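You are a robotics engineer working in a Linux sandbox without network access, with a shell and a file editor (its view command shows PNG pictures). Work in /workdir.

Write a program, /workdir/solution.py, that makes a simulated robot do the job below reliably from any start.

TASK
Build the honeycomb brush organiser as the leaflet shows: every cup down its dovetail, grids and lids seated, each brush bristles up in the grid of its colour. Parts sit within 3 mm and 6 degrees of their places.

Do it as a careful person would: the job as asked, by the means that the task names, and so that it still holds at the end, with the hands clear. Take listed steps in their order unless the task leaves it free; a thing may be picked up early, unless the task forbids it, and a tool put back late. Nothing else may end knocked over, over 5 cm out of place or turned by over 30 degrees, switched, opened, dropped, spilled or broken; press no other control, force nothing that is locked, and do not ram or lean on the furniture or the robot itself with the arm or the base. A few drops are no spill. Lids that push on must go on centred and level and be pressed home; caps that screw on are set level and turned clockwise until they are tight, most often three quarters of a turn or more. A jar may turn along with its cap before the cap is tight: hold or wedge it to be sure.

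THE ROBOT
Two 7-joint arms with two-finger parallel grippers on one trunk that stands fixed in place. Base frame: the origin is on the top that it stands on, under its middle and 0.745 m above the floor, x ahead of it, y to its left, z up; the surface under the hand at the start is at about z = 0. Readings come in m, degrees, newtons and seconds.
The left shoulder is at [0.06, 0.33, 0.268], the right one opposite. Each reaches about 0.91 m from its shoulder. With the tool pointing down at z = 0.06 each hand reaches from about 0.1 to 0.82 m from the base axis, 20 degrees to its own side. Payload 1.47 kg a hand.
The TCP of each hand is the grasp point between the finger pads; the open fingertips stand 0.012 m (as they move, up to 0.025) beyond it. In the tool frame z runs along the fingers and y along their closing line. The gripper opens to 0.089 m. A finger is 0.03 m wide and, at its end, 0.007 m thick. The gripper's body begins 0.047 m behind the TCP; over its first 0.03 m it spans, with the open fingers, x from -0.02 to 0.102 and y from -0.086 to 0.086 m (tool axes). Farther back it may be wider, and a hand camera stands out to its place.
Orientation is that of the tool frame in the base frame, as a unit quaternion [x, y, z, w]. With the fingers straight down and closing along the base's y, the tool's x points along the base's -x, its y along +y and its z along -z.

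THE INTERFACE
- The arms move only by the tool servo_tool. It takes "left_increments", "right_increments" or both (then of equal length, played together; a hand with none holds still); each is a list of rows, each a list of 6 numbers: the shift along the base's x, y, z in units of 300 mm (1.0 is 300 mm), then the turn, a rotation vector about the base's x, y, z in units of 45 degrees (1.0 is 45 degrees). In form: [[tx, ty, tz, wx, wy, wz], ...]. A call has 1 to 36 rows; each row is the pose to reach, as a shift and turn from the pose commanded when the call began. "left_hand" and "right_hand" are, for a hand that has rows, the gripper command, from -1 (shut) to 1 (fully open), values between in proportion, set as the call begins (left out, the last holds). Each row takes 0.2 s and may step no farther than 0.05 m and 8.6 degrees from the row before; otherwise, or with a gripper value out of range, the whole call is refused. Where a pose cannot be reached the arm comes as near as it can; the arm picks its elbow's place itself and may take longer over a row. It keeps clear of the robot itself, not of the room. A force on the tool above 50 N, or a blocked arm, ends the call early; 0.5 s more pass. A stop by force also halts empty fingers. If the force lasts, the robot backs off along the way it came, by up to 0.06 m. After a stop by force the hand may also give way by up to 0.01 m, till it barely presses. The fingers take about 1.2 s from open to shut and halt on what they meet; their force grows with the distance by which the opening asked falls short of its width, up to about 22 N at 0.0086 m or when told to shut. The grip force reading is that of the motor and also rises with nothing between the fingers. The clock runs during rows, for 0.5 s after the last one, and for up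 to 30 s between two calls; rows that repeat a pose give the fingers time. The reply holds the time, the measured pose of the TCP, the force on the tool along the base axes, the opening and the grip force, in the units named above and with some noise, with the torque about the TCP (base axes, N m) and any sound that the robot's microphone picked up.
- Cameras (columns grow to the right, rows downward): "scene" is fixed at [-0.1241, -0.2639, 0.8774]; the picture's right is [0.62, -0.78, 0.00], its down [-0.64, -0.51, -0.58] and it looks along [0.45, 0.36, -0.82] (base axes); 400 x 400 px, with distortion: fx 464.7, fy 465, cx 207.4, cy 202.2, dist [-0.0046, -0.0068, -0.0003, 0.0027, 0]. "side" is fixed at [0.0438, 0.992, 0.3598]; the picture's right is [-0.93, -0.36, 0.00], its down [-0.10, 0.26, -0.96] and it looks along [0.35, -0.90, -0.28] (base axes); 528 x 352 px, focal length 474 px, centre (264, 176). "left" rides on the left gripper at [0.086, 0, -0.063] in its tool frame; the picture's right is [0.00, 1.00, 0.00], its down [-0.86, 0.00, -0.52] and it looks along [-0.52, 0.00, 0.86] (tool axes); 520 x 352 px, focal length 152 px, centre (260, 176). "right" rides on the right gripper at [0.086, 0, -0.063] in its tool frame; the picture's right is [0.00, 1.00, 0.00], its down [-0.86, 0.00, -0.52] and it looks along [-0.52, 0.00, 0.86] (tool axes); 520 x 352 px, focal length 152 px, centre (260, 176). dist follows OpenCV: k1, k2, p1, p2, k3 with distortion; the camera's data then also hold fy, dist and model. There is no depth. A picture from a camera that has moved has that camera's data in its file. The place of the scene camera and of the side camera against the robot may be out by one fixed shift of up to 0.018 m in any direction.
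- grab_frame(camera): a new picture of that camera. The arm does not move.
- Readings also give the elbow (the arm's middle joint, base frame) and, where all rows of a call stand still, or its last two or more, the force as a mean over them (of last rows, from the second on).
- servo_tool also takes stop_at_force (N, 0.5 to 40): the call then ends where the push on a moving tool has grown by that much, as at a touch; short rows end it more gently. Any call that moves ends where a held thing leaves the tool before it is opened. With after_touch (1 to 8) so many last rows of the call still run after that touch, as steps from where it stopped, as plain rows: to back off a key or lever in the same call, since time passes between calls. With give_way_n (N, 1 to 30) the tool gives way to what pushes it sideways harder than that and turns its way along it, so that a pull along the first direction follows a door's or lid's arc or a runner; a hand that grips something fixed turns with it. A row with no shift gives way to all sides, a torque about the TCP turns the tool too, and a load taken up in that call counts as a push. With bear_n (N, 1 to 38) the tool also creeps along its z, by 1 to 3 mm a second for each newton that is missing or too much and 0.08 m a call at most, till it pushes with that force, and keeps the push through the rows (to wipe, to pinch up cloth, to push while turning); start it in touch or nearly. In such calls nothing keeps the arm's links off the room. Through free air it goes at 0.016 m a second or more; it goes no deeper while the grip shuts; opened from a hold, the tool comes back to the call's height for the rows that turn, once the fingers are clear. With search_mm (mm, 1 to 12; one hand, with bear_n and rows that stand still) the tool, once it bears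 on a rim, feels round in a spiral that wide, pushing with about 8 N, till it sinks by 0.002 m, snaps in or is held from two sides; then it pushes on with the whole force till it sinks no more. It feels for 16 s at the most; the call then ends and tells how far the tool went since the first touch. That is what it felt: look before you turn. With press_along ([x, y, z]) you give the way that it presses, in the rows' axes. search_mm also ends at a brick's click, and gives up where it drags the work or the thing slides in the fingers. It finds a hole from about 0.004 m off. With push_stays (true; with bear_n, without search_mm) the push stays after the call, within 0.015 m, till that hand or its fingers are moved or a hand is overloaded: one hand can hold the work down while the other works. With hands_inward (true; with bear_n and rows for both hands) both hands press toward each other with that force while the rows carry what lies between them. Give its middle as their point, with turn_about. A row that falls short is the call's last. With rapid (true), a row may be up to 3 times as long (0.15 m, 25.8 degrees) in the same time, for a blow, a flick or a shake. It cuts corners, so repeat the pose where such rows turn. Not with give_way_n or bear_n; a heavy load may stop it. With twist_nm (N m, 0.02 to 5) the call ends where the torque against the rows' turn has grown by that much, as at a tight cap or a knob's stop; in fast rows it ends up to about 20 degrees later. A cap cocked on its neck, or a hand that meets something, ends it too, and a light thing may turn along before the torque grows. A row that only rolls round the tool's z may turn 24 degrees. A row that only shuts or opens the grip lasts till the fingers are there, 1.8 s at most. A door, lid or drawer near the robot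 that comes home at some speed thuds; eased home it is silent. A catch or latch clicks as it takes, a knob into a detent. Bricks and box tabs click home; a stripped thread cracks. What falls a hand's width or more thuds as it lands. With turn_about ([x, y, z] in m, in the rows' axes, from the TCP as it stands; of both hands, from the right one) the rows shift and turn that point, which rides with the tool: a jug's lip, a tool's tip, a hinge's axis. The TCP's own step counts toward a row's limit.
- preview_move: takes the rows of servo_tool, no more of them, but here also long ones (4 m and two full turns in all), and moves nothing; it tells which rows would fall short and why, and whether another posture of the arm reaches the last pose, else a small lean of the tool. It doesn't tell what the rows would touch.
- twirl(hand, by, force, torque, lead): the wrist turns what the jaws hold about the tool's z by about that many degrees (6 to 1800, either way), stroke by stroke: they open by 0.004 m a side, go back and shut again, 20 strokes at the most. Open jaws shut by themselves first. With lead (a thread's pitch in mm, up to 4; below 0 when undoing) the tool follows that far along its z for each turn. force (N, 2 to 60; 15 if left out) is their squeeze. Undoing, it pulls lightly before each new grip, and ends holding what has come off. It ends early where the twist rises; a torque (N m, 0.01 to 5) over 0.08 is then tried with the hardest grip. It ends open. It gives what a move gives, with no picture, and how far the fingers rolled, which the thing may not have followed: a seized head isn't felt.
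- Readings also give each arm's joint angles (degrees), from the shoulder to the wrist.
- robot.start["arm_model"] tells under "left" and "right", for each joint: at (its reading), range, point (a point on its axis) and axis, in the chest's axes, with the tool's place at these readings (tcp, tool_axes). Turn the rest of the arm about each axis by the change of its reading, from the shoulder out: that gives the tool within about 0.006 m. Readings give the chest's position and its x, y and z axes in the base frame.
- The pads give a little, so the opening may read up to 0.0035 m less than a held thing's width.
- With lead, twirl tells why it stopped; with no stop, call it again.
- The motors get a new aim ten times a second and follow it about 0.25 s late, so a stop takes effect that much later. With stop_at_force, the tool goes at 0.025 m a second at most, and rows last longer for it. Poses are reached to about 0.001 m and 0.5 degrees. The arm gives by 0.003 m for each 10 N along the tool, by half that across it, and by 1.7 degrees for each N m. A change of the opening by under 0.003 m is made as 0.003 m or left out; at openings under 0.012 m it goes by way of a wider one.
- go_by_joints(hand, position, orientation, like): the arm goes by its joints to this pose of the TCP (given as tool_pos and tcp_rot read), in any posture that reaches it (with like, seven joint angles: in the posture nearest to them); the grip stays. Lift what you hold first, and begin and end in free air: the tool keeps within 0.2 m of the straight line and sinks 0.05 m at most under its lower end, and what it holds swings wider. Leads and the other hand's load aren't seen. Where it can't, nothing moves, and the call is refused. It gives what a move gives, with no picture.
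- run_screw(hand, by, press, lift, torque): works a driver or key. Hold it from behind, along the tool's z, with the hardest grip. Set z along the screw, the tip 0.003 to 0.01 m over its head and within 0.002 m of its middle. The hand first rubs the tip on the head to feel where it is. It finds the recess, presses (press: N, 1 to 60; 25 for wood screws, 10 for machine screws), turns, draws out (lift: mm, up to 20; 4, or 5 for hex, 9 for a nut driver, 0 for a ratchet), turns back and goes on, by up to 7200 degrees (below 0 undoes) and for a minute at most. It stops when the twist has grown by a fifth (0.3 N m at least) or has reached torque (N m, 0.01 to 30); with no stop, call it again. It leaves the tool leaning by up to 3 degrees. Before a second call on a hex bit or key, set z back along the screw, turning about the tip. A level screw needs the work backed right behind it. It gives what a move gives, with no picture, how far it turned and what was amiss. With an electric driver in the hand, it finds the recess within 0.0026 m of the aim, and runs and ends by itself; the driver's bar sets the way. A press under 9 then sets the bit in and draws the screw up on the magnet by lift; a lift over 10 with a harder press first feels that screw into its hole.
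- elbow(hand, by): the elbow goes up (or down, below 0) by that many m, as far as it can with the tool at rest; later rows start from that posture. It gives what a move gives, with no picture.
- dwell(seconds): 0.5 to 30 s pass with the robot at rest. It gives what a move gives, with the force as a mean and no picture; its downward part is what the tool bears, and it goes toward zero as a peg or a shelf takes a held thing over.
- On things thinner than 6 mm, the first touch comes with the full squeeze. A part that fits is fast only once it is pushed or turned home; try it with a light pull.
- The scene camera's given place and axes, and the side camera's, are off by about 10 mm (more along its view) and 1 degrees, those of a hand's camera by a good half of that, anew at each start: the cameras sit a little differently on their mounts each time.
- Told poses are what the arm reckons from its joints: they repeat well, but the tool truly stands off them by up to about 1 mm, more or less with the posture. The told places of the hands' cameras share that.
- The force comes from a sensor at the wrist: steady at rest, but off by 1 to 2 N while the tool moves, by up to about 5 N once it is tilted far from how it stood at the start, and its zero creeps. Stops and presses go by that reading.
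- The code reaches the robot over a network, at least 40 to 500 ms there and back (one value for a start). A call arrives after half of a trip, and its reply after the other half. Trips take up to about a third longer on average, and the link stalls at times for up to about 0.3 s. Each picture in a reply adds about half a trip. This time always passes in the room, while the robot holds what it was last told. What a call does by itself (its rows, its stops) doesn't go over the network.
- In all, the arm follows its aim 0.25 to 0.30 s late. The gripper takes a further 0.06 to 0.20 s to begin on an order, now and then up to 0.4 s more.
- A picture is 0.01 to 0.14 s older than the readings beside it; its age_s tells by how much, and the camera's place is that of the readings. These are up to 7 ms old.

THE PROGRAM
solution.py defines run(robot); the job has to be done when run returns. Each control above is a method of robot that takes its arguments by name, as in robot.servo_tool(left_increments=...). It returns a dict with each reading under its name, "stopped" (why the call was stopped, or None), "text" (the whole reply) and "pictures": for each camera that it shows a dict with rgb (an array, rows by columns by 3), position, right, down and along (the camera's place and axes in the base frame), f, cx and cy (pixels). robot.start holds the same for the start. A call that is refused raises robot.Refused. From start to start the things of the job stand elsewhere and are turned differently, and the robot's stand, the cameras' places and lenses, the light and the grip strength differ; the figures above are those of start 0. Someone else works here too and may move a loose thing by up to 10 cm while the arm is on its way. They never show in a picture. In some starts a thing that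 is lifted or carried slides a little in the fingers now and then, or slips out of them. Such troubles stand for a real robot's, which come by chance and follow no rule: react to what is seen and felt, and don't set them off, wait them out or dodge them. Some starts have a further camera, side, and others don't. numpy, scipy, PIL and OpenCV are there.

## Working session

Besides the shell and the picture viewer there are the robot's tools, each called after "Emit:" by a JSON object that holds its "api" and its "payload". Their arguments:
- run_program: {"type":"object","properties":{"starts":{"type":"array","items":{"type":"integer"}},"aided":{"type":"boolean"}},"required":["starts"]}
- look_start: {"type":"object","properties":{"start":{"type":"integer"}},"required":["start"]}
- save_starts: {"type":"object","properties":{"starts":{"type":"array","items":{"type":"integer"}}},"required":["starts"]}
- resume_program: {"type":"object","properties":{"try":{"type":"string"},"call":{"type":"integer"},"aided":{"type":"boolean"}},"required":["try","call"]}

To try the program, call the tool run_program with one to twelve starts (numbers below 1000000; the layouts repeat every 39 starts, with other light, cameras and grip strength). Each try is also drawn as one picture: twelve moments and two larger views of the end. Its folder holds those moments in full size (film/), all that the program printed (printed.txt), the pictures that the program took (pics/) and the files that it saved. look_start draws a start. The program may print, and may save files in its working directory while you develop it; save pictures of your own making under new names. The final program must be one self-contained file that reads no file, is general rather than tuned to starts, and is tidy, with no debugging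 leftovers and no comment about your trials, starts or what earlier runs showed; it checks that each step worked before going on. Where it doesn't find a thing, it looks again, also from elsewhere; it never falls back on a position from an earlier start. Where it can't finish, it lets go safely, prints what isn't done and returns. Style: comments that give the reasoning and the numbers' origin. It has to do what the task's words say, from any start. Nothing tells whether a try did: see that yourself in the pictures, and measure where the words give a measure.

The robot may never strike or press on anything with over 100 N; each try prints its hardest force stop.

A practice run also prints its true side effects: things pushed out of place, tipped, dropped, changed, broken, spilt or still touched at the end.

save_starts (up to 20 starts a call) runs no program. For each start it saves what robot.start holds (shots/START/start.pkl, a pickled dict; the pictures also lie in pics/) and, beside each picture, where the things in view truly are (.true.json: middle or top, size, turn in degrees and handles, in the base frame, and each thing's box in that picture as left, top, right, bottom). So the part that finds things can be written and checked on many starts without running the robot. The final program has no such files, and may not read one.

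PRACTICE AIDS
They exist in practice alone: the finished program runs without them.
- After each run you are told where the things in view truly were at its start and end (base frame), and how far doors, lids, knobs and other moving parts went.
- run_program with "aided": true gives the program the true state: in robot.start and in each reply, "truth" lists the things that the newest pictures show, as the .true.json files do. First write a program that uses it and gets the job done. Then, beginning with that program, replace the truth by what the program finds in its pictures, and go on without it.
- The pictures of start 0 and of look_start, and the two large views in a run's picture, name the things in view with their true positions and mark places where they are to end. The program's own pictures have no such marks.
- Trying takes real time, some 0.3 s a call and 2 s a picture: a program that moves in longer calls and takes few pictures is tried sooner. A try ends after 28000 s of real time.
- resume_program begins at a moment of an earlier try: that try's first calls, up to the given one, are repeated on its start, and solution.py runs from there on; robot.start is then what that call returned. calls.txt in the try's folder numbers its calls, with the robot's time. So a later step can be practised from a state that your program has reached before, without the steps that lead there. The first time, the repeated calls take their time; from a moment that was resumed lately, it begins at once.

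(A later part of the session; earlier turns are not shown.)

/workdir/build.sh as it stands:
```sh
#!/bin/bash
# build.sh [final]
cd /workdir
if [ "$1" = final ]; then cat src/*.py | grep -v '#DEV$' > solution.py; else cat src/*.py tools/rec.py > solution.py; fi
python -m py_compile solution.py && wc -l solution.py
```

```bash
cd /workdir && grep -nE "held|entry|Setback|setback|calibrated|picked|pick " runs/029_start65/log.txt | cut -c1-220 | head -90; sed -n 330,620p src/h_job.py
```

```text
14:46 calibrated left 6 0.80 (0.294 0.098 0.000 y2 t0) d(-8.1 -2.0 6.0|0.3 0.3 -0.2)
26:80 calibrated right 6 0.67 (0.294 0.098 0.000 y-118 t0) d(5.4 7.3 8.3|0.5 0.7 0.3)
47:158 held tall d(0.4 1.5 0.2|-0.4 0.7 0.4) 
50:161 held tall d(0.3 1.5 -0.2|-0.4 0.5 0.5) 
52:166 entry [0. 0. 0.] d(-0.5 0.2 -0.1|-0.2 -0.2 -0.4) [-0.1  0.  -0.2]
68:197 held tall d(1.9 0.9 2.4|-0.1 -0.1 0.1) 
71:200 held tall d(-0.0 0.0 0.0|0.0 -0.0 0.0) 
73:206 entry [0. 0. 0.] d(-0.1 -0.1 -0.3|0.2 -0.0 -0.1) [-0.6  0.1 -0.3]
89:234 held medium d(-1.9 0.9 0.9|-0.3 -1.8 -0.1) 
92:237 held medium d(-1.9 0.8 0.9|-0.3 -1.7 -0.1) 
94:243 entry [0. 0. 0.] d(-0.3 -0.3 -0.4|0.1 -0.3 0.1) [ 0.   0.3 -0.4]
108:   STOP 141 servo_tool stopped in row 5 (left hand): the held thing left the tool; the commanded pose is now the measured one
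109:Setback: the left hand was stopped on its way.
130:318 held medium d(0.1 0.7 0.1|0.1 0.9 -0.1) 
133:321 held medium d(0.2 0.6 0.2|0.1 1.0 -0.1) 
135:327 entry [ 0. -0.  0.] d(0.6 -0.2 0.6|-0.1 -0.2 -0.3) [ 0.2  0.  -0.5]
151:362 held low d(0.3 0.4 0.1|0.2 0.4 0.1) 
154:364 held low d(0.3 0.5 0.1|0.2 0.5 0.0) 
156:370 entry [-0.  0.  0.] d(0.7 0.0 -0.2|-0.1 0.5 0.3) [-0.1  0.1 -0.1]
171:404 held low d(0.5 0.6 0.0|0.1 0.3 0.2) 
174:407 held low d(0.6 0.6 0.0|-0.0 0.4 0.3) 
176:412 entry [ 0. -0.  0.] d(0.2 0.4 0.1|-0.1 -0.0 -0.2) [ 0.2  0.1 -0.1]
189:442 held lid d(-0.9 0.8 0.2|0.1 0.5 -0.2) 
193:444 held lid d(-0.7 0.6 -0.0|0.2 0.5 0.4) 
196:450 entry [0. 0. 0.] d(0.0 0.4 0.9|-0.2 0.1 0.1) [ 0.2  0.3 -0.3]
211:494 held lid d(-4.4 -0.1 1.6|0.1 2.2 0.1) 
215:497 held lid d(0.2 -0.1 -0.0|0.1 0.1 0.5) 
219:499 held lid d(0.2 -0.0 0.0|0.1 0.3 0.0) 
222:505 entry [ 0. -0.  0.] d(0.3 0.5 -0.5|0.2 -0.1 -0.3) [-0.3 -0.1 -0.9]
236:537 held purple grid d(-3.5 0.1 2.9|0.1 -1.0 0.1) 
241:539 held purple grid d(0.2 -0.1 -0.2|0.2 0.1 0.5) 
245:545 entry [0. 0. 0.] d(-0.0 -0.3 -0.3|0.3 -0.0 0.3) [ 0.3 -0.2 -0.9]
248:552 entry [-1.5  0.8  0. ] d(-1.2 0.1 -0.6|0.3 -0.0 0.3) [-0.1  0.  -1.1]
259:Setback: the black grid is not where it was.
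274:610 held black grid d(-3.7 0.5 3.1|-0.0 3.7 5.7) 
279:613 held black grid d(-0.0 -0.1 -0.5|0.2 -0.5 1.2) 
284:615 held black grid d(0.4 -0.1 -0.3|0.1 0.4 0.4) 
288:621 entry [0. 0. 0.] d(0.5 -0.2 0.2|0.1 -0.1 -0.2) [ 0.6 -0.5 -1.3]
291:629 entry [-1.6  0.6  0. ] d(-0.8 0.7 0.1|-0.2 0.1 0.3) [ 0.   0.  -1.3]
306:665 held lid d(-4.0 -0.0 2.1|0.2 1.1 0.7) 
310:668 held lid d(0.2 -0.1 -0.1|0.2 0.2 -0.1) 
313:675 entry [-0.  0.  0.] d(0.2 -0.3 -0.6|0.3 0.4 0.3) [ 0.4 -0.1 -0.9]
327:708 held lid d(-3.1 0.1 1.8|0.1 2.3 0.9) 
331:711 held lid d(0.3 0.3 -0.3|-0.2 0.3 0.1) 
336:713 held lid d(0.2 0.1 -0.3|0.1 -0.1 0.6) 
340:718 entry [ 0. -0.  0.] d(0.2 0.1 -0.2|0.1 0.1 0.2) [ 0.1  0.  -1. ]
351:   STOP 420 servo_tool stopped in row 6 (right hand): the held thing left the tool; the commanded pose is now the measured one
352:Setback: the right hand was stopped on its way.
367:789 held black brush d(-0.0 0.6 -0.0|-0.1 -0.0 0.1) 
373:791 held black brush d(1.2 0.5 -0.9|0.0 0.7 -0.0) 
376:795 held black brush d(1.2 0.3 -0.9|0.2 0.7 -0.1) 
380:800 entry [0. 0. 0.] d(-0.1 0.2 0.9|-0.5 -0.2 -0.1) [ 0.3 -0.5 -1. ]
395:834 held purple brush d(1.1 0.5 -0.7|-0.1 0.6 0.1) 
400:837 held purple brush d(1.1 0.7 -0.7|-0.2 0.6 0.1) 
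404:840 entry [0. 0. 0.] d(-0.2 -0.1 0.3|0.2 -0.1 -0.4) [ 0.3  0.1 -0.4]
419:873 held black brush d(0.2 -0.3 -0.1|0.3 0.1 -0.2) 
424:877 held black brush d(0.2 0.9 -0.1|-0.2 0.1 0.2) 
427:881 entry [-0.  0.  0.] d(-0.2 -0.5 -0.4|0.0 -0.2 0.1) [ 0.6  0.4 -0.4]
442:914 held purple brush d(-0.2 0.2 0.1|-0.0 -0.1 0.0) 
446:918 held purple brush d(-0.2 0.7 0.1|-0.1 -0.1 0.1) 
449:920 entry [-0.  0.  0.] d(0.0 -0.1 0.3|0.1 0.2 -0.0) [ 0.7  0.5 -0.4]
463:954 held purple brush d(-0.0 0.9 -0.0|-0.3 -0.0 0.2) 
469:956 held purple brush d(-0.0 0.8 -0.0|-0.2 -0.0 0.1) 
472:958 held purple brush d(1.9 0.7 -1.4|-0.1 1.1 0.1) 
475:960 held purple brush d(1.9 0.8 -1.4|-0.2 1.1 0.1) 
478:965 held purple brush d(1.9 -0.2 -1.4|0.2 1.1 -0.1) 
482:969 entry [0. 0. 0.] d(-0.7 -0.2 -0.6|-0.4 -0.4 0.0) [ 0.7  0.6 -0.6]
498:1018 held black brush d(-0.0 1.0 -0.0|-0.2 -0.0 0.1) 
504:1020 held black brush d(0.2 1.0 -0.1|-0.2 0.1 0.1) 
507:1025 held black brush d(0.2 1.1 -0.1|-0.2 0.1 0.1) 
511:1030 entry [0. 0. 0.] d(0.1 0.4 -0.8|-0.3 -0.3 0.3) [0.8 0.3 0.8]
                if not sure:
                    self.move(arm, pose(UP * rise + unit(aside) * across) @ start, joints)
                    sure = self.sight_held(arm, arm.look())
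        self.move(arm, start, joints)
        return sure

    # Taking and leaving parts.
    def pick(self, thing, grasp, station):
        arm = station.arm

        def backed():
            return thing.pose @ grasp.tool @ shift(z=-grasp.stand_off)

        self.travel(station, self.planner.above(lifted(backed(), 0.04), grasp.opening, self.planner.space()))
        arm.set_gap(grasp.opening)
        self.sight(arm, thing)
        if not arm.can_follow([backed(), thing.pose @ grasp.tool]):
            self.planner.refused.append(station)
            raise Unreachable("the %s hand cannot get down to the %s" % (arm.name, thing.kind))
        arm.glide(backed(), 0.1)
        self.sight(arm, thing)
        if gap_between(arm.tool, backed())[0] > 0.0015:
            arm.glide(backed())
        left = arm.probe(thing.pose @ grasp.tool, TOUCH)
        log("down", diff(thing.pose @ grasp.tool, arm.tool), arm.force) #DEV
        if left > 0.003:
            self.planner.blocked.append(thing.pose @ grasp.tool)
            self.rise(arm, grasp.stand_off)
            self.lose(thing, "or something beside it stopped the fingers")
        arm.set_gap(0)
        log("grip %.4f" % arm.gap, arm.force) #DEV
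        if not -0.0045 < arm.gap - grasp.width < 0.003:     # the pads give by up to 3.5 mm
            arm.set_gap(grasp.opening)
            self.rise(arm, grasp.stand_off)
            self.lose(thing, "is not between the fingers")
        # The jaws centre the part, whatever the pictures said.
        held = inverse(arm.tool) @ thing.pose
        held[1, 3] = inverse(grasp.tool)[1, 3]
        held[:3, :3] = grasp.tool[:3, :3].T
        arm.held, arm.grasp = thing, copy.copy(grasp)
        arm.grasp.tool = arm.grasp.taken = inverse(held)
        self.rise(arm)

    def let_go(self, arm):
        thing, grasp = arm.held, arm.grasp
        thing.pose = arm.tool @ inverse(grasp.tool)
        arm.held = None
        arm.set_gap(grasp.width + RELEASE)
        self.rise(arm, grasp.stand_off)
        return thing

    def way_to_rest(self, thing, slot):
        """The way to a free spot of the table: if it can be had, to one from which the part can be taken
        on to its slot; else to one at which it can be stood up; else to any."""
        space = self.planner.space(thing)
        places = [(place, cost) for place, cost in resting_places(thing, self.world.free_spots(thing))
                  if thing.kind not in BRUSHES or space.round_points(apply(place, thing.shape.skin[::4]), 0.03) > 0.02]
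        goals = [([place for place in places if tilt_of(place[0]) < 1][:16], False)]
        if slot and slot.kind == thing.kind:
            goals.insert(0, (slot.targets(), True))
        for targets, firm in goals:
            holds = self.planner.holds(thing, targets, firm)
            way = holds and self.planner.transfer([thing], places, self.busy, False, holds)
            if way:
                return way
        return self.planner.transfer([thing], places, self.busy, False)

    def shove(self, thing, station, push):
        arm = station.arm
        self.travel(station, self.planner.above(station.tool, 0, self.planner.space()))
        arm.set_gap(0)
        if arm.probe(station.tool, 3) < 0.003:
            arm.probe(pose(push) @ station.tool, 3)
        self.planner.blocked.append(station.tool)   # if the part is still there, this way is of no use
        self.rise(arm)
        self.lose(thing, "had to be pushed into the open")

    def put_down(self, arm, slot=None):
        thing, way = arm.held, self.way_to_rest(arm.held, slot)
        if not way:
            return self.let_down(arm)
        _, grasp, _, _, station = way
        place = station.tool @ inverse(grasp.tool)
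        log("put down", thing.kind, show(place)) #DEV
        self.travel(station, self.planner.above(station.tool, arm.gap, self.planner.space(thing), load_of(thing, grasp)))
        sure = self.sight_held(arm, arm.look())
        station.check(place @ grasp.tool)
        if sure:
            arm.glide(lifted(place @ grasp.tool, 0.025), 0.1)
        arm.probe(lifted(place @ grasp.tool, -0.001), 3)
        self.let_go(arm)
        thing.rested.append(place)
        self.sight(arm, thing)

    def let_down(self, arm):
        """Where the grip allows no planned rest: lower the hand as it is onto a free spot, by touch, and let go."""
        thing, load = arm.held, load_of(arm.held, arm.grasp)
        log("LET DOWN", thing.kind, show(arm.grasp.tool @ spin(x=180))) #DEV
        for spot in self.world.free_spots(thing):
            goal = self.planner.above(pose(spot, arm.aim[:3, :3]), arm.gap, self.planner.space(thing), load)
            with contextlib.suppress(Unreachable):
                self.move(arm, goal, arm.joints)
                break
        arm.probe(lifted(arm.aim, -lowest(arm.aim, arm.gap, load)), 3)
        self.let_go(arm)
        self.lose(thing, "had to be put down unmeasured")

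    def aim_at(self, arm, slot):
        """Measure the held part and its place in one picture, so that the camera's errors cancel."""
        view = arm.look()
        sure = self.sight_held(arm, view)
        self.follow_stand(arm, view)
        base = slot.base.thing
        if base is not self.world.stand:
            fit = slot.base.settle([view], self.world.bodies(base))
            log("base %.2f %d" % (fit.support, fit.seen), diff(base.pose, fit.pose), truly(Thing(base.kind, fit.pose))) #DEV
            if fit.support > PLAUSIBLE and fit.seen > 15:
                # A grid is seen so much aslant that the picture is worth no more than the knowledge of its seat.
                base.pose = between(slot.base.pose, fit.pose, 0.5 if slot.kind in BRUSHES else 1)
        return sure

    def insert(self, slot, k, station, misses):
        arm = station.arm
        thing, space = arm.held, self.planner.space(arm.held)
        lift = slot.targets()[k][0][2, 3] - slot.pose[2, 3]

        def over(height, out=0.0):
            """The tool's pose with the part at height above its seat, and that far out from the hub."""
            outward = unit((slot.pose - self.world.stand.pose)[:3, 3] * (1, 1, 0))
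            return pose(UP * (height - lift) + outward * out) @ slot.targets()[k][0] @ arm.grasp.tool

        self.travel(station, self.planner.above(station.tool, arm.gap, space, load_of(thing, arm.grasp)))
        if not (self.aim_at(arm, slot) or self.show_held(arm) or thing.kind in BRUSHES):
            raise Setback("the %s does not show in the fingers as it should" % thing.kind)
        station.check(over(lift))
        # Wait just above what borders on the way down; a cover, higher, so as not to hide its cup.
        wait = space.top(slot.pose[:3, 3], 0.009 if slot.kind in BRUSHES else 0.036) + 0.007 - slot.pose[2, 3]
        wait = max(wait, 0.042 * (slot.kind in COVERS))
        # A neighbour may lean 3 mm into the way. So cups and covers come down farther out, and move in at the last.
        out = 0.006 * (slot.kind not in BRUSHES)
        if not arm.can_follow([over(wait, out), over(lift)]):
            self.planner.refused.append(station)
            raise Unreachable("the %s hand cannot get down to the stand" % arm.name)
        for _ in range(3):
            arm.glide(over(wait, out), 0.08)
            self.aim_at(arm, slot)
            station.check(over(lift))
            distance, angle = gap_between(arm.tool, over(wait, out))
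            if distance < 0.002 and angle < 1.5:
                break
        entry = slot.depth + 0.006
        if arm.probe(over(entry, out), TOUCH) > 0.004:
            raise Setback("something is in the way of the %s" % thing.kind)
        for aside in slot.feelers(unit((over(0, 1) - over(0))[:3, 3]), arm.aim[:3, 0], misses):
            arm.settle(pose(aside) @ over(entry))
            log("entry", np.round(aside * 1000, 1), diff(over(entry), arm.tool), arm.force) #DEV
            if (self.lower_brush if slot.kind in BRUSHES else self.push_home)(arm, slot, over(lift)):
                break
            arm.glide(lifted(arm.aim, over(entry)[2, 3] - arm.aim[2, 3]))
        else:
            raise Setback("the %s does not find its way in" % thing.kind)
        self.let_go(arm)
        view = arm.look()
        self.follow_stand(arm, view)
        # Taking a part out again is the greater risk, so one picture alone does not condemn it.
        if not (self.is_seated(thing, slot, [view]) or self.is_seated(thing, slot, self.look_over(arm, thing.middle))):
            thing.votes[:], self.lost_at = 0, thing.middle
            raise Setback("the %s is not seated" % thing.kind)
        slot.seat(thing)

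    def push_home(self, arm, slot, seat):
        """Lower a cup or cover until it bears, with the tool about at seat. False if it does not enter."""
        def short():
            return arm.tool[2, 3] - seat[2, 3]

        def height():
            return (arm.tool @ inverse(arm.grasp.tool))[2, 3] - slot.pose[2, 3]

        def guided():
            """A cup with its whole rail in the dovetail slides home by itself, however it binds in the hand."""
            return slot.kind in CUPS and height() < HUB_TOP - PLATE_TOP - RAIL_TOP + 0.003

        def lower(force, **options):
            arm.probe(lifted(arm.aim, seat[2, 3] - beyond - arm.aim[2, 3]), force, **options)
            log("lower", force, diff(seat, arm.tool), arm.force) #DEV

        # One camera judges heights to 3 mm. So aim that far past the seat, unless the part is to be let go above it.
        beyond = 0.003 * (height() - short() < 0.005)
        lower(TOUCH)
        if height() > slot.depth - 0.003:
            lower(2 * TOUCH)        # enough for a chamfer to push a cup along its play
        if height() > slot.depth - 0.003:
            return False
        # What has entered and rubs is pushed harder, the hand yielding sideways so that it does not bind.
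        if short() > 0.0015 or slot.kind in COVERS:
            lower(12, give_way_n=2)
        if short() > 0.003 and not guided():
            lower(25, give_way_n=2)
        if short() > 0.0045 and slot.kind in COVERS:     # it has only dipped in on one side
            return False
        if short() > 0.0045 and not guided() or np.linalg.norm((arm.tool - seat)[:2, 3]) > 0.005:
            raise Setback("the %s does not go down into its place" % slot.kind)
        return True

    def lower_brush(self, arm, slot, seat):
        """Lower a brush onto the cup's floor. False if it lands on the grid instead."""
        def lower(height, *touch, **options):
            arm.probe(lifted(arm.aim, seat[2, 3] + height - arm.aim[2, 3]), *touch, **options)
            log("lower", touch, diff(seat, arm.tool), arm.force) #DEV
            return arm.tool[2, 3] - seat[2, 3] - height < 0.004

        # A stop takes 0.25 s. At 8 mm a second the push stays so light that the brush does not pivot in the fingers.
        if not lower(slot.depth - 0.009, 3, 0.008):
            return False
        if not (lower(0.003, TOUCH) or lower(0.003, 2 * TOUCH, give_way_n=1.5)):
            raise Setback("the %s does not go down into its place" % slot.kind)
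        lower(-0.002, 2.5, 0.005)       # a brush that drops the last millimetre may come to lean
        return True

    def is_seated(self, thing, slot, views):
        """Measure a part against its place. Once in, its fit holds it within 1.5 mm, and the pictures add up to 2.5 mm."""
        others, brush = self.world.bodies(thing), thing.kind in BRUSHES
        # It lies anywhere between where it was let go and its seat.
        fall = thing.pose[2, 3] - slot.pose[2, 3]
        free = max((refine(thing.shape, lifted(thing.pose, -drop), views, others, (2, 2, 3, 3, 3, 0.01 if brush else 3))
                    for drop in np.linspace(fall, 0, int(abs(fall) / 0.004) + 1)), key=lambda fit: fit.support)
        home = slot.settle(views, others)
        angle = tilt_of(free.pose) if brush else gap_between(like_turn(free.pose, slot.pose, slot.period), slot.pose)[1]
        near = slot.distance(free.pose) < 0.004 and angle < 5
        middle = shift(*thing.shape.middle * UP) #DEV
        log("seated?", thing.kind, "%.2f %d" % (free.support, free.seen), diff(slot.pose @ middle, like_turn(free.pose, slot.pose, slot.period) @ middle), "home %.2f" % home.support, diff(slot.pose @ middle, home.pose @ middle)) #DEV
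        # A fit that strays counts only if it is clearly the better. Thin brushes, which hide each other, bear least.
        seated = max(home.support, free.support) > PLAUSIBLE - 0.1 * brush and (near or home.support > free.support - 0.06)
        if seated and thing.kind in CUPS:   # it has to be mouth up, and a rail that shows on an outer side is not in the dovetail
            rail = sum(rail_votes(thing.kind, home.pose, view, others) for view in views)
            mouth = sum(mouth_vote(thing.kind, home.pose, view, others) for view in views)
            log("rail after", rail.round().astype(int).tolist(), "mouth %.0f" % mouth) #DEV
            seated = rail[2:5].max() < SURE and mouth > -SURE / 2
        if seated or free.support > PLAUSIBLE:
            thing.pose = (home if seated else free).pose
        return seated

    # The order of work.
    def in_the_way(self, slot):
        """Loose parts that lie in a slot or over it."""
        reach = 0.012 if slot.kind in BRUSHES else 0.036
        return [thing for thing in self.world.loose() if thing is not self.busy.held
                and np.hypot(*(thing.skin - slot.pose[:3, 3]).T[:2]).min() < reach]

    def fetch(self, slot):
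        """Take a part for the slot; failing that, one that has to be put elsewhere first."""
        if self.lost_at is not None:
            point, self.lost_at = self.lost_at, None
            self.search_near(point)
        for thing in self.in_the_way(slot):     # one that slipped, or was doubted, may be in its place after all
            if thing.kind == slot.kind and self.is_seated(thing, slot, self.look_over(self.arms[0], thing.middle)):
                return slot.seat(thing)
        if not self.world.loose(slot.kind):
            self.search_table([slot.kind])
        parts, blockers = self.world.loose(slot.kind), self.in_the_way(slot)
        if not parts:
            raise Setback("no %s is in sight" % slot.kind)
        for cup in parts if slot.kind in CUPS else ():
            self.study(cup)
        way = self.planner.transfer([part for part in parts if set(blockers) <= {part}], slot.targets(), self.busy)
        for thing in blockers + parts:
            way = way or self.way_to_rest(thing, slot)
        for thing in [] if way else blockers + parts:
            push = (lies(thing.pose) or thing.kind not in BRUSHES) and self.planner.shove(thing)
            if push:
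                log("SHOVE", thing.kind, show(thing.pose), show(push[0].tool), push[1]) #DEV
                self.shove(thing, *push)
        for thing in self.world.loose(*CUPS, *COVERS):      # a neighbour may be what leaves no room
            if thing not in parts and min(np.linalg.norm(thing.middle - part.middle) for part in parts) < 0.1:
                way = way or self.way_to_rest(thing, slot)
        if not way:
            self.search_near(parts[0].middle)
            raise Setback("no grasp fits a %s" % slot.kind)
        thing, grasp, station = way[:3]
        end = way[4] #DEV
        log("PICK", thing.kind, show(thing.pose), station.arm.name, "grasp", show(grasp.tool @ spin(x=180)), "cost %.1f %.1f %.1f" % (grasp.cost, station.cost, end.cost), "F" * int(station.joints[5] < 0), "to", show(end.tool @ inverse(grasp.tool))) #DEV
        self.pick(thing, grasp, station)

    def deliver(self, slot, misses):
        """Fit the held part. Where that is not on, or has failed again and again, put it down to take it anew."""
        arm = self.busy
        patience = 1 if arm.held.in_doubt else 4    # a cup whose rail was hidden may be turned wrongly
        way = (arm.held.kind == slot.kind and misses < patience and not self.in_the_way(slot)
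               and self.planner.transfer([arm.held], slot.targets(), arm))
        if way:
            self.insert(slot, way[3], way[4], misses)
```

```bash
cd /workdir && sed -n 620,760p src/h_job.py; cat tools/rec.py; cat tools/brief.sh; grep -n "camera_error\|\.tool = \|\.told" src/*.py tools/*.py | grep -v "grasp.tool ="
```

```text
            self.insert(slot, way[3], way[4], misses)
        elif misses < patience + 2:
            self.put_down(arm, slot)
        else:
            self.let_down(arm)

    def recover(self):
        """After a setback: learn whether the hand still holds its part, and lift it clear."""
        arm = self.busy
        if arm.held:
            arm.set_gap(0)
            if arm.gap < 0.004:
                self.world.things.remove(arm.held)
                self.lost_at, arm.held = arm.tool[:3, 3], None
                print("The part has slipped out of the fingers.")
        self.rise(arm)

    def attempt(self, step):
        try:
            step()
            return True
        except (Setback, ValueError) as setback:    # a fit that has nothing to go by fails with the latter
            print("Setback: %s." % setback)
            if isinstance(setback, ValueError): print("CRASH", _tb.format_exc()) #DEV
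            self.count = getattr(self, "count", 0) + 1 #DEV
            if self.count > 22: raise SystemError("dev abort") #DEV
        try:
            self.recover()
        except Setback as setback:
            print("Setback: %s." % setback)
        return False

    def fill(self, slot):
        misses = 0
        for _ in range(TRIES):
            if slot.thing or not slot.base.thing:
                return
            if not self.busy.held:
                misses = 0
                self.attempt(lambda: self.fetch(slot))
            if self.busy.held:
                misses += not self.attempt(lambda: self.deliver(slot, misses))

    def slots(self):
        return [slot for step in self.steps for slot in step]

    def inspect(self):
        """Look the organiser over from all round, and take up again what is out of its place."""
        middle = self.world.stand.pose[:3, 3]
        views = self.look_over(self.arms[0], middle)
        if not (self.world.track_stand(views) or self.world.track_stand(views, search_round=True)):
            raise Setback("the stand is not where it was")
        self.doubtful = []
        for slot in reversed(self.slots()):
            thing = slot.thing
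            if (thing and judge(thing.shape, thing.pose, views, self.world.bodies(thing)).seen > 25
                    and not self.is_seated(thing, slot, views)):
                if any(other.thing and other.base is slot for other in self.slots()):
                    self.doubtful.append(slot)      # it carries others, which sit well
                else:
                    slot.vacate()
                    thing.votes[:], self.lost_at = 0, middle

    def empty_hand(self):
        for step in (self.put_down, self.put_down, self.let_down, self.let_down):
            if self.busy.held:
                self.attempt(lambda: step(self.busy))

    def work(self):
        while not self.attempt(self.survey) and self.scans < 2:
            self.scans += 1
        for _ in range(ROUNDS if self.steps else 0):
            for step in self.steps:
                for slot in self.planner.order([slot for slot in step if slot.base.thing and not slot.thing]):
                    self.fill(slot)
            self.empty_hand()
            self.attempt(self.inspect)
            if all(slot.thing for slot in self.slots()):
                break

    def finish(self):
        self.attempt(self.recover)
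        self.empty_hand()
        self.attempt(lambda: self.travel(self.planner.rests[self.busy]))
        undone = [slot.kind for slot in self.slots() if not slot.thing or slot in self.doubtful]
        if not self.steps:
            print("Not done: nothing is built, as the stand or the leaflet was not found.")
        elif undone:
            print("Not done: these parts are not in their places: %s." % ", ".join(undone))
        else:
            print("Done: all 18 parts are in their places.")


def run(robot):
    job = Job(robot)
    global JOB; JOB = job #DEV
    try:
        job.work()
    except Exception as error:      # whatever it is, the hands have to let go and get clear
        print("The work broke off: %r." % error)
        print("CRASH", _tb.format_exc()) #DEV
    job.count = -9 #DEV
    job.finish()


# ---- development only: record every call ----
import pickle as _pk, time as _tm, traceback as _tb
_NAMES={'tall':'tall','medium':'medium','low':'low','lid':'lid','black brush grid':'black grid','purple brush grid':'purple grid','black eye':'black brush','purple cheek':'purple brush','stand':'stand'}
def _kind(t): return ([v for k,v in _NAMES.items() if k in t['name']]+[None])[0]
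def _centre(kind,place): return apply(place,(.0031 if kind in CUPS else 0,0,SHAPES[kind].middle[2]))
class _Rec:
    def __init__(s,robot):
        s._r=robot; s.start=robot.start; s.Refused=robot.Refused; s.f=open('calls.pkl','wb'); s.n=0; s.t=0; s.truth=None; s.last={}; s.views=[]
        _pk.dump(('start',{},dict(robot.start,pictures={c:dict(p) for c,p in robot.start['pictures'].items()})),s.f)
    def truly(s,thing):
        c=[t for t in s.truth or () if _kind(t)==thing.kind]
        if not c: return ''
        m=_centre(thing.kind,thing.pose); t=min(c,key=lambda t:np.linalg.norm(m-t['centre']))
        e=JOB.busy.tool[:3,:3].T@(np.array(t['centre'])-m)*1000
        return 'TRUE(%.1f %.1f %.1f t%d/%.1f)'%(*e,t['tilt'],tilt_of(thing.pose))
    def __getattr__(s,name):
        def call(**k):
            try: r=getattr(s._r,name)(**k)
            except s.Refused as e:
                _pk.dump((name,k,{'refused':str(e)}),s.f); s.f.flush(); print('   REFUSED',name,str(e)[:300]); raise
            s.n+=1; s.t=r.get('time',s.t); s.truth=r.get('truth',s.truth); extra={}
            if name=='grab_frame':
                a=[a for a in JOB.arms if a.name==k['camera']][0]
                extra['snap']=dict(held=a.held and a.held.kind,grasp=a.held and a.grasp.tool.copy(),taken=a.held and a.grasp.taken.copy(),err=a.camera_error.copy(),
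                    things=[(t.kind,t.pose.copy(),bool(t.slot)) for t in JOB.world.things if t is not a.held and t.kind!='rack'])
                if s.truth: s.views=s.views[-3:]+[s.truth]
            _pk.dump((name,k,dict(r,pictures={c:dict(p) for c,p in (r.get('pictures') or {}).items()},**extra)),s.f); s.f.flush()
            if r.get('stopped') and 'as much as was asked' not in r['stopped']: print('   STOP',s.n,name,r['stopped'][:200])
            for l in r.get('text','').split('\n'):
                if 'sound' in l or 'heard' in l or 'thud' in l: print('   SOUND',s.n,l[:200])
            return r
        return call
    def verdict(s):
        T={(t['name'],tuple(t['centre'])):t for tr in s.views for t in tr}.values()
        st=[t for t in T if _kind(t)=='stand']
        if not st or not JOB.world.stand: return
        P=like_turn(upright(np.array(st[-1]['centre'])*(1,1,0),st[-1]['yaw']),JOB.world.stand.pose); out=[]
        def nominal(slot): return P if slot.base is None else nominal(slot.base)@slot.offset
        for slot in JOB.slots():
            N=nominal(slot); m=_centre(slot.kind,N); c=[t for t in T if _kind(t)==slot.kind]
            if not c: out.append(slot.kind+'?'); continue
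            t=min(c,key=lambda t:np.linalg.norm(m-t['centre'])); e=(t['centre']-m)*1000
            dy=0 if slot.kind in BRUSHES else wrap(t['yaw']-yaw_of(N)-180*(slot.kind in CUPS),slot.period)
            out.append('%s %.1f,%.0f t%d y%.0f'%(''.join(w[0] for w in slot.kind.split()) if ' ' in slot.kind else slot.kind[:2],np.hypot(*e[:2]),e[2],t['tilt'],dy))
        print('VERDICT',' | '.join(out))
_run=run
def run(robot):
    t=_tm.time(); c=_tm.process_time(); rec=_Rec(robot)
    global DEV, print; DEV=rec
    import builtins; lf=open('log.txt','w')
    def print(*a):
        builtins.print(*a,file=lf,flush=True)
        if str(a[0])[:1].isupper() or str(a[0]).startswith('calls'): builtins.print(*a)
    try: _run(rec); rec.verdict()
    except SystemError: print('DEV ABORT')
    except Exception: print('CRASH',_tb.format_exc())
    finally: print('calls',rec.n,'sim',rec.t,'real',round(_tm.time()-t),'cpu',round(_tm.process_time()-c))
#!/bin/bash
# brief.sh dir : one line per part + setbacks
grep -E "Setback|PICK|search|put down|SOUND|STOP|slid|missing|slipped|entry [0-9]|Not done|ABORT|calls |seated\?" $(ls $1/log.txt $1/printed.txt 2>/dev/null | head -1) | sed -E 's/world stand.*missing/world missing/; s/ grasp \([^y]*/ g(/; s/ to \(.*//' | cut -c1-${2:-120}
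src/c_vision.py:35:        self.told = pose(picture["position"], Rotation.from_matrix(axes).as_matrix())
src/c_vision.py:45:        return lifted(self.told @ self.arm.camera_error, self.arm.height_error)
src/c_vision.py:49:        return lifted(self.told @ inverse(self.arm.mount), self.arm.height_error)
src/c_vision.py:136:            lens = self.arm.mount @ self.arm.camera_error
src/d_arm.py:42:        self.mount = pose(apply(inverse(self.told), robot.start["pictures"][name]["position"]), MOUNT[:3, :3])
src/d_arm.py:44:    def correct(self, camera_error, height_error):
src/d_arm.py:46:        self.camera_error, self.height_error = camera_error, height_error
src/d_arm.py:51:        return lifted(self.told, self.height_error)
src/d_arm.py:54:        self.told = pose(reply[self.name + "_tool_pos"], Rotation.from_quat(reply[self.name + "_tcp_rot"]).as_matrix())
src/e_finding.py:63:        return lifted(view.told @ nudge(x), x[9] / 1000)
src/h_job.py:211:        log("calibrated", arm.name, len(sightings), "%.2f" % fit.support, show(fit.pose), diff(np.eye(4), arm.camera_error), "height %.1f" % (arm.height_error * 1000)) #DEV
tools/bundle.py:5:        s['v']=by[s['i']]; A[s['arm']].camera_error=s['err']
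tools/bundle.py:10:    a=A['left']; e0=a.camera_error.copy(); print(st,'cal',diff(np.eye(4),e0))
tools/eng.py:47:        s.told=pose(p['position'],Rotation.from_matrix(np.array([p['right'],p['down'],p['along']]).T).as_matrix())
tools/final_032.py:462:        self.told = pose(picture["position"], Rotation.from_matrix(axes).as_matrix())
tools/final_032.py:463:        self.tool = self.told @ inverse(MOUNT)
tools/final_032.py:473:        return self.told @ self.arm.camera_error
tools/final_032.py:560:            lens = MOUNT @ self.arm.camera_error
tools/final_032.py:748:        self.camera_error = np.eye(4)
tools/final_032.py:754:        self.tool = pose(reply[self.name + "_tool_pos"], Rotation.from_quat(reply[self.name + "_tcp_rot"]).as_matrix())
tools/final_032.py:939:        gaps = [apply(view.told @ nudge(x), points) - apply(moved(x), corners) for view, points in zip(views, seen)]
tools/final_032.py:945:        arm.camera_error = nudge(rough)
tools/final_032.py:947:                  lambda x, told=view.told: inverse(told @ nudge(rough + x)) @ moved(rough + x)) for view in views]
tools/final_032.py:949:    arm.camera_error = nudge(rough)
tools/final_032.py:2073:            arm.camera_error = np.eye(4)
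tools/lib.py:54:        if verbose: print(s,a.name,len(sg),'sup %.2f'%f.support,(f.pose[:3,3]-S)*1000,a.camera_error[:3,3]*1000,rotvec_of(a.camera_error))
tools/lib.py:79:            A[m[1]].camera_error=nudge([*map(float,m[4].split()),*map(float,m[5].split())])
tools/lib.py:95:        if 'snap' in r: last=(k['camera'],r['snap']); [a for a in J.arms if a.name==k['camera']][0].camera_error=r['snap']['err']
tools/m1.py:3:for v in V[:3]: print(inverse(v.tool)@v.told)
tools/m1.py:9:    T0=inverse(v.told)@S
tools/m1.py:18:    C=inverse(v.told)@S@inverse(T); print(v.hand,C[:3,3]*1000,rotvec_of(C))
tools/m2.py:8:    return shift(*e/1000)@v.told@nudge(c)
tools/m3.py:4:    v=View(glob.glob(f'runs/{run}/{n:03d}_*.pkl')[0]); v.cam=v.told@CAL[v.hand]; v.icam=inverse(v.cam); return v
tools/rec.py:26:                extra['snap']=dict(held=a.held and a.held.kind,grasp=a.held and a.grasp.tool.copy(),taken=a.held and a.grasp.taken.copy(),err=a.camera_error.copy(),
tools/snap.py:22:                    things=[(t.kind,t.pose.copy(),bool(t.slot)) for t in job.world.things if t is not a.held and t.kind!='rack'],err=a.camera_error.copy()))
tools/sol017.py:433:        self.told = pose(picture["position"], Rotation.from_matrix(axes).as_matrix())
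tools/sol017.py:434:        self.tool = self.told @ inverse(MOUNT)
tools/sol017.py:444:        return self.told @ self.arm.camera_error
tools/sol017.py:525:            lens = MOUNT @ self.arm.camera_error
tools/sol017.py:703:        self.camera_error = np.eye(4)
tools/sol017.py:709:        self.tool = pose(reply[self.name + "_tool_pos"], Rotation.from_quat(reply[self.name + "_tcp_rot"]).as_matrix())
tools/sol017.py:880:        gaps = [apply(view.told @ nudge(x), points) - apply(moved(x), corners) for view, points in zip(views, seen)]
tools/sol017.py:886:        arm.camera_error = nudge(rough)
tools/sol017.py:888:                  lambda x, told=view.told: inverse(told @ nudge(rough + x)) @ moved(rough + x)) for view in views]
tools/sol017.py:890:    arm.camera_error = nudge(rough)
tools/sol017.py:1689:        log("calibrated", arm.name, len(sightings), "%.2f" % fit.support, show(fit.pose), diff(np.eye(4), arm.camera_error)) #DEV
tools/sol017.py:1691:            arm.camera_error = np.eye(4)
```

```bash
cd /workdir && ./build.sh && cp -r src src_bak_034 && wc -l solution.py
```

```text
2693 solution.py
2693 solution.py
```

Emit:
{"api": "run_program", "payload": {"starts": [65,477127,76313,48], "aided": true}}

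```text
start 65: the program ran to its end; ended at 982 s after 543 calls; force stops 0; side effects: none; picture: runs/035_start65/film.png
truly, at the start (base frame, m): honeycomb stand middle [0.294, 0.098, 0.036], turned -118.0 degrees; tall hexagon cup middle [0.182, 0.27, 0.054], turned 92.0 degrees; black brush grid middle [0.343, -0.117, 0.022], turned -96.0 degrees; black eye brush middle [0.316, -0.181, 0.088], turned -96.0 degrees; black eye brush middle [0.354, -0.23, 0.088], turned -96.0 degrees; black eye brush middle [0.306, -0.27, 0.088], turned -96.0 degrees; tall hexagon cup middle [0.414, 0.281, 0.05], turned -141.0 degrees; purple brush grid middle [0.272, -0.135, 0.022], turned -96.0 degrees; purple cheek brush middle [0.358, -0.185, 0.088], turned -96.0 degrees; purple cheek brush middle [0.311, -0.225, 0.088], turned -96.0 degrees; purple cheek brush middle [0.349, -0.275, 0.088], turned -96.0 degrees; medium hexagon cup middle [0.229, 0.361, 0.043], turned 1.0 degrees; hexagon lid middle [0.189, -0.085, 0.022], turned 129.0 degrees; medium hexagon cup middle [0.299, 0.466, 0.043], turned 93.0 degrees; hexagon lid middle [0.159, -0.176, 0.019], turned -81.0 degrees; low hexagon cup middle [0.179, 0.45, 0.032], turned 124.0 degrees
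truly, at the end (base frame, m): honeycomb stand middle [0.294, 0.099, 0.036], turned -118.0 degrees; tall hexagon cup middle [0.343, 0.101, 0.058], turned 2.0 degrees; black brush grid middle [0.346, 0.102, 0.109], turned -118.0 degrees; black eye brush middle [0.334, 0.108, 0.096], turned -79.0 degrees; black eye brush middle [0.357, 0.109, 0.096], turned -125.0 degrees; black eye brush middle [0.347, 0.088, 0.096], turned -52.0 degrees; tall hexagon cup middle [0.32, 0.057, 0.058], turned -57.0 degrees; purple brush grid middle [0.321, 0.055, 0.109], turned -117.0 degrees; purple cheek brush middle [0.322, 0.043, 0.096], turned 109.0 degrees; purple cheek brush middle [0.309, 0.061, 0.096], turned -64.0 degrees; purple cheek brush middle [0.333, 0.062, 0.096], turned -60.0 degrees; medium hexagon cup middle [0.317, 0.143, 0.047], turned 62.0 degrees; hexagon lid middle [0.266, 0.144, 0.065], turned -178.0 degrees; medium hexagon cup middle [0.27, 0.055, 0.047], turned -118.0 degrees; hexagon lid middle [0.319, 0.146, 0.087], turned -58.0 degrees; low hexagon cup middle [0.244, 0.098, 0.036], turned -180.0 degrees
Setback: the right hand cannot get down to the stand.
Done: all 18 parts are in their places.
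VERDICT ta 0.5,0 t0 y1 | ta 0.8,0 t0 y0 | me 0.6,0 t0 y0 | me 0.4,0 t0 y0 | lo 49.3,-0 t0 y58 | lo 0.8,-0 t0 y-2 | li 0.1,1 t0 y0 | li 53.0,1 t0 y-0 | li 91.8,-22 t0 y0 | li 0.3,0 t0 y0 | bg 1.4,1 t0 y0 | pg 1.3,1 t0 y1 | bb 0.4,0 t0 y0 | bb 1.6,0 t0 y0 | bb 1.6,0 t0 y0 | pb 2.0,0 t0 y0 | pb 0.9,0 t1 y0 | pb 1.6,0 t0 y0
calls 541 sim 981.4 real 1320 cpu 83

start 477127: the program ran to its end; ended at 797 s after 537 calls; force stops 0; side effects: none; picture: runs/035_start477127/film.png
truly, at the start (base frame, m): honeycomb stand middle [0.353, 0.209, 0.036], turned 2.0 degrees; tall hexagon cup middle [0.24, 0.336, 0.051], turned 90.0 degrees; black brush grid middle [0.393, 0.062, 0.018], turned -31.0 degrees; black eye brush middle [0.365, -0.066, 0.088], turned -90.0 degrees; black eye brush middle [0.408, -0.111, 0.088], turned -90.0 degrees; black eye brush middle [0.365, -0.156, 0.088], turned -90.0 degrees; tall hexagon cup middle [0.392, 0.366, 0.054], turned 95.0 degrees; purple brush grid middle [0.317, -0.025, 0.022], turned -90.0 degrees; purple cheek brush middle [0.408, -0.066, 0.088], turned -90.0 degrees; purple cheek brush middle [0.365, -0.111, 0.088], turned -90.0 degrees; purple cheek brush middle [0.408, -0.156, 0.088], turned -90.0 degrees; medium hexagon cup middle [0.223, 0.48, 0.043], turned 125.0 degrees; hexagon lid middle [0.25, 0.005, 0.022], turned -90.0 degrees; medium hexagon cup middle [0.411, 0.47, 0.043], turned -50.0 degrees; hexagon lid middle [0.25, -0.075, 0.022], turned -90.0 degrees; low hexagon cup middle [0.287, 0.587, 0.032], turned -9.0 degrees
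truly, at the end (base frame, m): honeycomb stand middle [0.353, 0.209, 0.036], turned 2.0 degrees; tall hexagon cup middle [0.379, 0.167, 0.058], turned -58.0 degrees; black brush grid middle [0.405, 0.211, 0.109], turned 3.0 degrees; black eye brush middle [0.406, 0.198, 0.096], turned -45.0 degrees; black eye brush middle [0.392, 0.217, 0.096], turned -72.0 degrees; black eye brush middle [0.416, 0.219, 0.096], turned -138.0 degrees; tall hexagon cup middle [0.402, 0.211, 0.058], turned 2.0 degrees; purple brush grid middle [0.381, 0.166, 0.109], turned -118.0 degrees; purple cheek brush middle [0.392, 0.172, 0.096], turned -179.0 degrees; purple cheek brush middle [0.369, 0.172, 0.096], turned -58.0 degrees; purple cheek brush middle [0.381, 0.153, 0.096], turned -46.0 degrees; medium hexagon cup middle [0.33, 0.165, 0.047], turned -117.0 degrees; hexagon lid middle [0.301, 0.207, 0.065], turned -58.0 degrees; medium hexagon cup middle [0.376, 0.253, 0.047], turned 63.0 degrees; hexagon lid middle [0.324, 0.254, 0.065], turned -57.0 degrees; low hexagon cup middle [0.326, 0.251, 0.036], turned 123.0 degrees
Setback: the part or its place has shifted.
Done: all 18 parts are in their places.
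VERDICT ta 0.5,0 t0 y0 | ta 0.8,0 t0 y0 | me 0.4,0 t0 y1 | me 0.4,0 t0 y1 | lo 0.7,-0 t0 y1 | lo 49.3,-0 t0 y-59 | li 1.0,1 t0 y1 | li 0.9,1 t0 y-0 | li 52.3,-22 t0 y0 | li 53.9,-22 t0 y1 | bg 0.9,1 t0 y1 | pg 1.9,1 t0 y0 | bb 0.4,0 t1 y0 | bb 1.6,0 t6 y0 | bb 2.3,0 t1 y0 | pb 2.0,0 t1 y0 | pb 0.9,0 t1 y0 | pb 1.8,0 t0 y0
calls 537 sim 796.6 real 1171 cpu 76

start 76313: the program ran to its end; ended at 1490 s after 1001 calls; force stops 0; side effects: none; picture: runs/035_start76313/film.png
truly, at the start (base frame, m): honeycomb stand middle [0.324, 0.213, 0.036], turned 170.0 degrees; tall hexagon cup middle [0.301, 0.388, 0.054], turned 6.0 degrees; black brush grid middle [0.405, 0.005, 0.022], turned 64.0 degrees; black eye brush middle [0.365, -0.066, 0.088], turned -90.0 degrees; black eye brush middle [0.408, -0.111, 0.088], turned -90.0 degrees; black eye brush middle [0.365, -0.156, 0.088], turned -90.0 degrees; tall hexagon cup middle [0.428, 0.392, 0.054], turned -170.0 degrees; purple brush grid middle [0.317, -0.025, 0.022], turned -90.0 degrees; purple cheek brush middle [0.408, -0.066, 0.088], turned -90.0 degrees; purple cheek brush middle [0.365, -0.111, 0.088], turned -90.0 degrees; purple cheek brush middle [0.408, -0.156, 0.088], turned -90.0 degrees; medium hexagon cup middle [0.292, 0.465, 0.043], turned 6.0 degrees; hexagon lid middle [0.225, 0.051, 0.02], turned -105.0 degrees; medium hexagon cup middle [0.398, 0.477, 0.043], turned -174.0 degrees; hexagon lid middle [0.202, -0.037, 0.018], turned 19.0 degrees; low hexagon cup middle [0.288, 0.569, 0.032], turned 39.0 degrees
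truly, at the end (base frame, m): honeycomb stand middle [0.324, 0.213, 0.036], turned 170.0 degrees; tall hexagon cup middle [0.373, 0.204, 0.058], turned -10.0 degrees; black brush grid middle [0.359, 0.254, 0.109], turned 50.0 degrees; black eye brush middle [0.347, 0.248, 0.096], turned -50.0 degrees; black eye brush middle [0.409, -0.11, 0.088], turned -90.0 degrees; black eye brush middle [0.361, 0.266, 0.096], turned -73.0 degrees; tall hexagon cup middle [0.356, 0.251, 0.058], turned 50.0 degrees; purple brush grid middle [0.376, 0.204, 0.109], turned -70.0 degrees; purple cheek brush middle [0.378, 0.217, 0.096], turned -69.0 degrees; purple cheek brush middle [0.369, 0.245, 0.096], turned -145.0 degrees; purple cheek brush middle [0.386, 0.195, 0.096], turned 110.0 degrees; medium hexagon cup middle [0.341, 0.166, 0.047], turned -69.0 degrees; hexagon lid middle [0.291, 0.173, 0.065], turned -70.0 degrees; medium hexagon cup middle [0.307, 0.26, 0.047], turned 110.0 degrees; hexagon lid middle [0.306, 0.262, 0.087], turned 50.0 degrees; low hexagon cup middle [0.292, 0.175, 0.036], turned -131.0 degrees
Setback: no purple brush is in sight.
Setback: no purple brush is in sight.
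Setback: no purple brush is in sight.
Setback: no purple brush is in sight.
Setback: no purple brush is in sight.
Setback: no purple brush is in sight.
Setback: no purple brush is in sight.
Setback: no purple brush is in sight.
Setback: no purple brush is in sight.
Setback: no purple brush is in sight.
Setback: no purple brush is in sight.
Setback: no purple brush is in sight.
Setback: no purple brush is in sight.
Setback: the purple brush is not where it was.
The work broke off: IndexError('boolean index did not match indexed array along axis 0; size of axis is 0 but size of corresponding boolean axis is 22801').
CRASH Traceback (most recent call last):
  File "solution.py", line 2629, in run
    job.work()
    ~~~~~~~~^^
  File "solution.py", line 2606, in work
    self.fill(slot)
    ~~~~~~~~~^^^^^^
  File "solution.py", line 2571, in fill
    self.attempt(lambda: self.fetch(slot))
    ~~~~~~~~~~~~^^^^^^^^^^^^^^^^^^^^^^^^^^
  File "solution.py", line 2551, in attempt
    step()
    ~~~~^^
  File "solution.py", line 2571, in <lambda>
    self.attempt(lambda: self.fetch(slot))
                         ~~~~~~~~~~^^^^^^
  File "solution.py", line 2495, in fetch
    self.search_near(point)
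    ~~~~~~~~~~~~~~~~^^^^^^^
  File "solution.py", line 2172, in search_near
    self.world.seek(views, may_lie, point, 0.15)
    ~~~~~~~~~~~~~~~^^^^^^^^^^^^^^^^^^^^^^^^^^^^^
  File "solution.py", line 1391, in seek
    for place in guesses(kind, fallen, views, low, high, ruled_out, 3 + 2 * self.missing(kind))]
                 ~~~~~~~^^^^^^^^^^^^^^^^^^^^^^^^^^^^^^^^^^^^^^^^^^^^^^^^^^^^^^^^^^^^^^^^^^^^^^^
  File "solution.py", line 1077, in guesses
    return brush_guesses(kind, fallen, *search_terms)
  File "solution.py", line 1118, in brush_guesses
    places = places[~ruled_out(places)]
             ~~~~~~^^^^^^^^^^^^^^^^^^^^
IndexError: boolean index did not match indexed array along axis 0; size of axis is 0 but size of corresponding boolean axis is 22801

Not done: these parts are not in their places: purple brush.
VERDICT ta 0.4,0 t0 y0 | ta 0.1,0 t0 y0 | me 0.2,0 t0 y1 | me 0.2,0 t0 y0 | lo 49.7,-0 t0 y59 | lo 0.1,-0 t0 y-1 | li 52.8,1 t0 y0 | li 1.1,1 t0 y0 | li 52.0,-22 t0 y0 | li 0.7,0 t0 y0 | bg 1.1,1 t0 y0 | pg 0.2,1 t0 y0 | bb 21.2,0 t0 y0 | bb 0.8,0 t0 y0 | bb 1.7,0 t0 y0 | pb 0.4,0 t2 y0 | pb 0.5,0 t2 y0 | pb 22.6,0 t2 y0
calls 1001 sim 1490.4 real 1836 cpu 145

start 48: the program ran to its end; ended at 909 s after 609 calls; force stops 0; side effects: none; picture: runs/035_start48/film.png
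truly, at the start (base frame, m): honeycomb stand middle [0.211, 0.188, 0.036], turned -170.0 degrees; tall hexagon cup middle [0.223, 0.385, 0.054], turned -79.0 degrees; black brush grid middle [0.37, 0.008, 0.022], turned -26.0 degrees; black eye brush middle [0.365, -0.066, 0.088], turned -90.0 degrees; black eye brush middle [0.408, -0.111, 0.088], turned -90.0 degrees; black eye brush middle [0.365, -0.156, 0.088], turned -90.0 degrees; tall hexagon cup middle [0.476, 0.406, 0.043], turned -101.0 degrees; purple brush grid middle [0.37, 0.158, 0.014], turned 110.0 degrees; purple cheek brush middle [0.408, -0.066, 0.088], turned -90.0 degrees; purple cheek brush middle [0.365, -0.111, 0.088], turned -90.0 degrees; purple cheek brush middle [0.408, -0.156, 0.088], turned -90.0 degrees; medium hexagon cup middle [0.278, 0.475, 0.043], turned -96.0 degrees; hexagon lid middle [0.211, 0.016, 0.02], turned 119.0 degrees; medium hexagon cup middle [0.366, 0.484, 0.043], turned -177.0 degrees; hexagon lid middle [0.25, -0.075, 0.022], turned -90.0 degrees; low hexagon cup middle [0.238, 0.583, 0.032], turned 12.0 degrees
truly, at the end (base frame, m): honeycomb stand middle [0.211, 0.188, 0.036], turned -170.0 degrees; tall hexagon cup middle [0.259, 0.197, 0.058], turned 11.0 degrees; black brush grid middle [0.262, 0.198, 0.109], turned 10.0 degrees; black eye brush middle [0.25, 0.203, 0.096], turned -49.0 degrees; black eye brush middle [0.272, 0.206, 0.096], turned -137.0 degrees; black eye brush middle [0.264, 0.184, 0.096], turned 39.0 degrees; tall hexagon cup middle [0.243, 0.15, 0.058], turned -49.0 degrees; purple brush grid middle [0.245, 0.148, 0.109], turned 131.0 degrees; purple cheek brush middle [0.254, 0.156, 0.096], turned 175.0 degrees; purple cheek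 brush middle [0.232, 0.153, 0.096], turned -80.0 degrees; purple cheek brush middle [0.247, 0.136, 0.096], turned -33.0 degrees; medium hexagon cup middle [0.227, 0.235, 0.047], turned 71.0 degrees; hexagon lid middle [0.159, 0.178, 0.065], turned 130.0 degrees; medium hexagon cup middle [0.194, 0.141, 0.047], turned -109.0 degrees; hexagon lid middle [0.177, 0.227, 0.065], turned -50.0 degrees; low hexagon cup middle [0.179, 0.225, 0.036], turned 130.0 degrees
Setback: the left arm cannot swing there: it found no way there; nothing moved.
Setback: the purple brush does not find its way in.
Done: all 18 parts are in their places.
VERDICT ta 0.1,0 t0 y1 | ta 1.1,0 t0 y1 | me 0.2,0 t0 y1 | me 1.1,0 t0 y1 | lo 1.1,-0 t0 y0 | lo 48.7,-0 t0 y-60 | li 1.5,1 t0 y0 | li 0.8,1 t0 y0 | li 52.2,-22 t0 y0 | li 53.2,-22 t0 y0 | bg 1.4,1 t0 y0 | pg 0.5,1 t0 y1 | bb 1.4,0 t2 y0 | bb 1.2,0 t0 y0 | bb 1.5,0 t0 y0 | pb 1.5,0 t0 y0 | pb 1.0,0 t0 y0 | pb 1.3,0 t3 y0
calls 605 sim 908.6 real 1288 cpu 115
```

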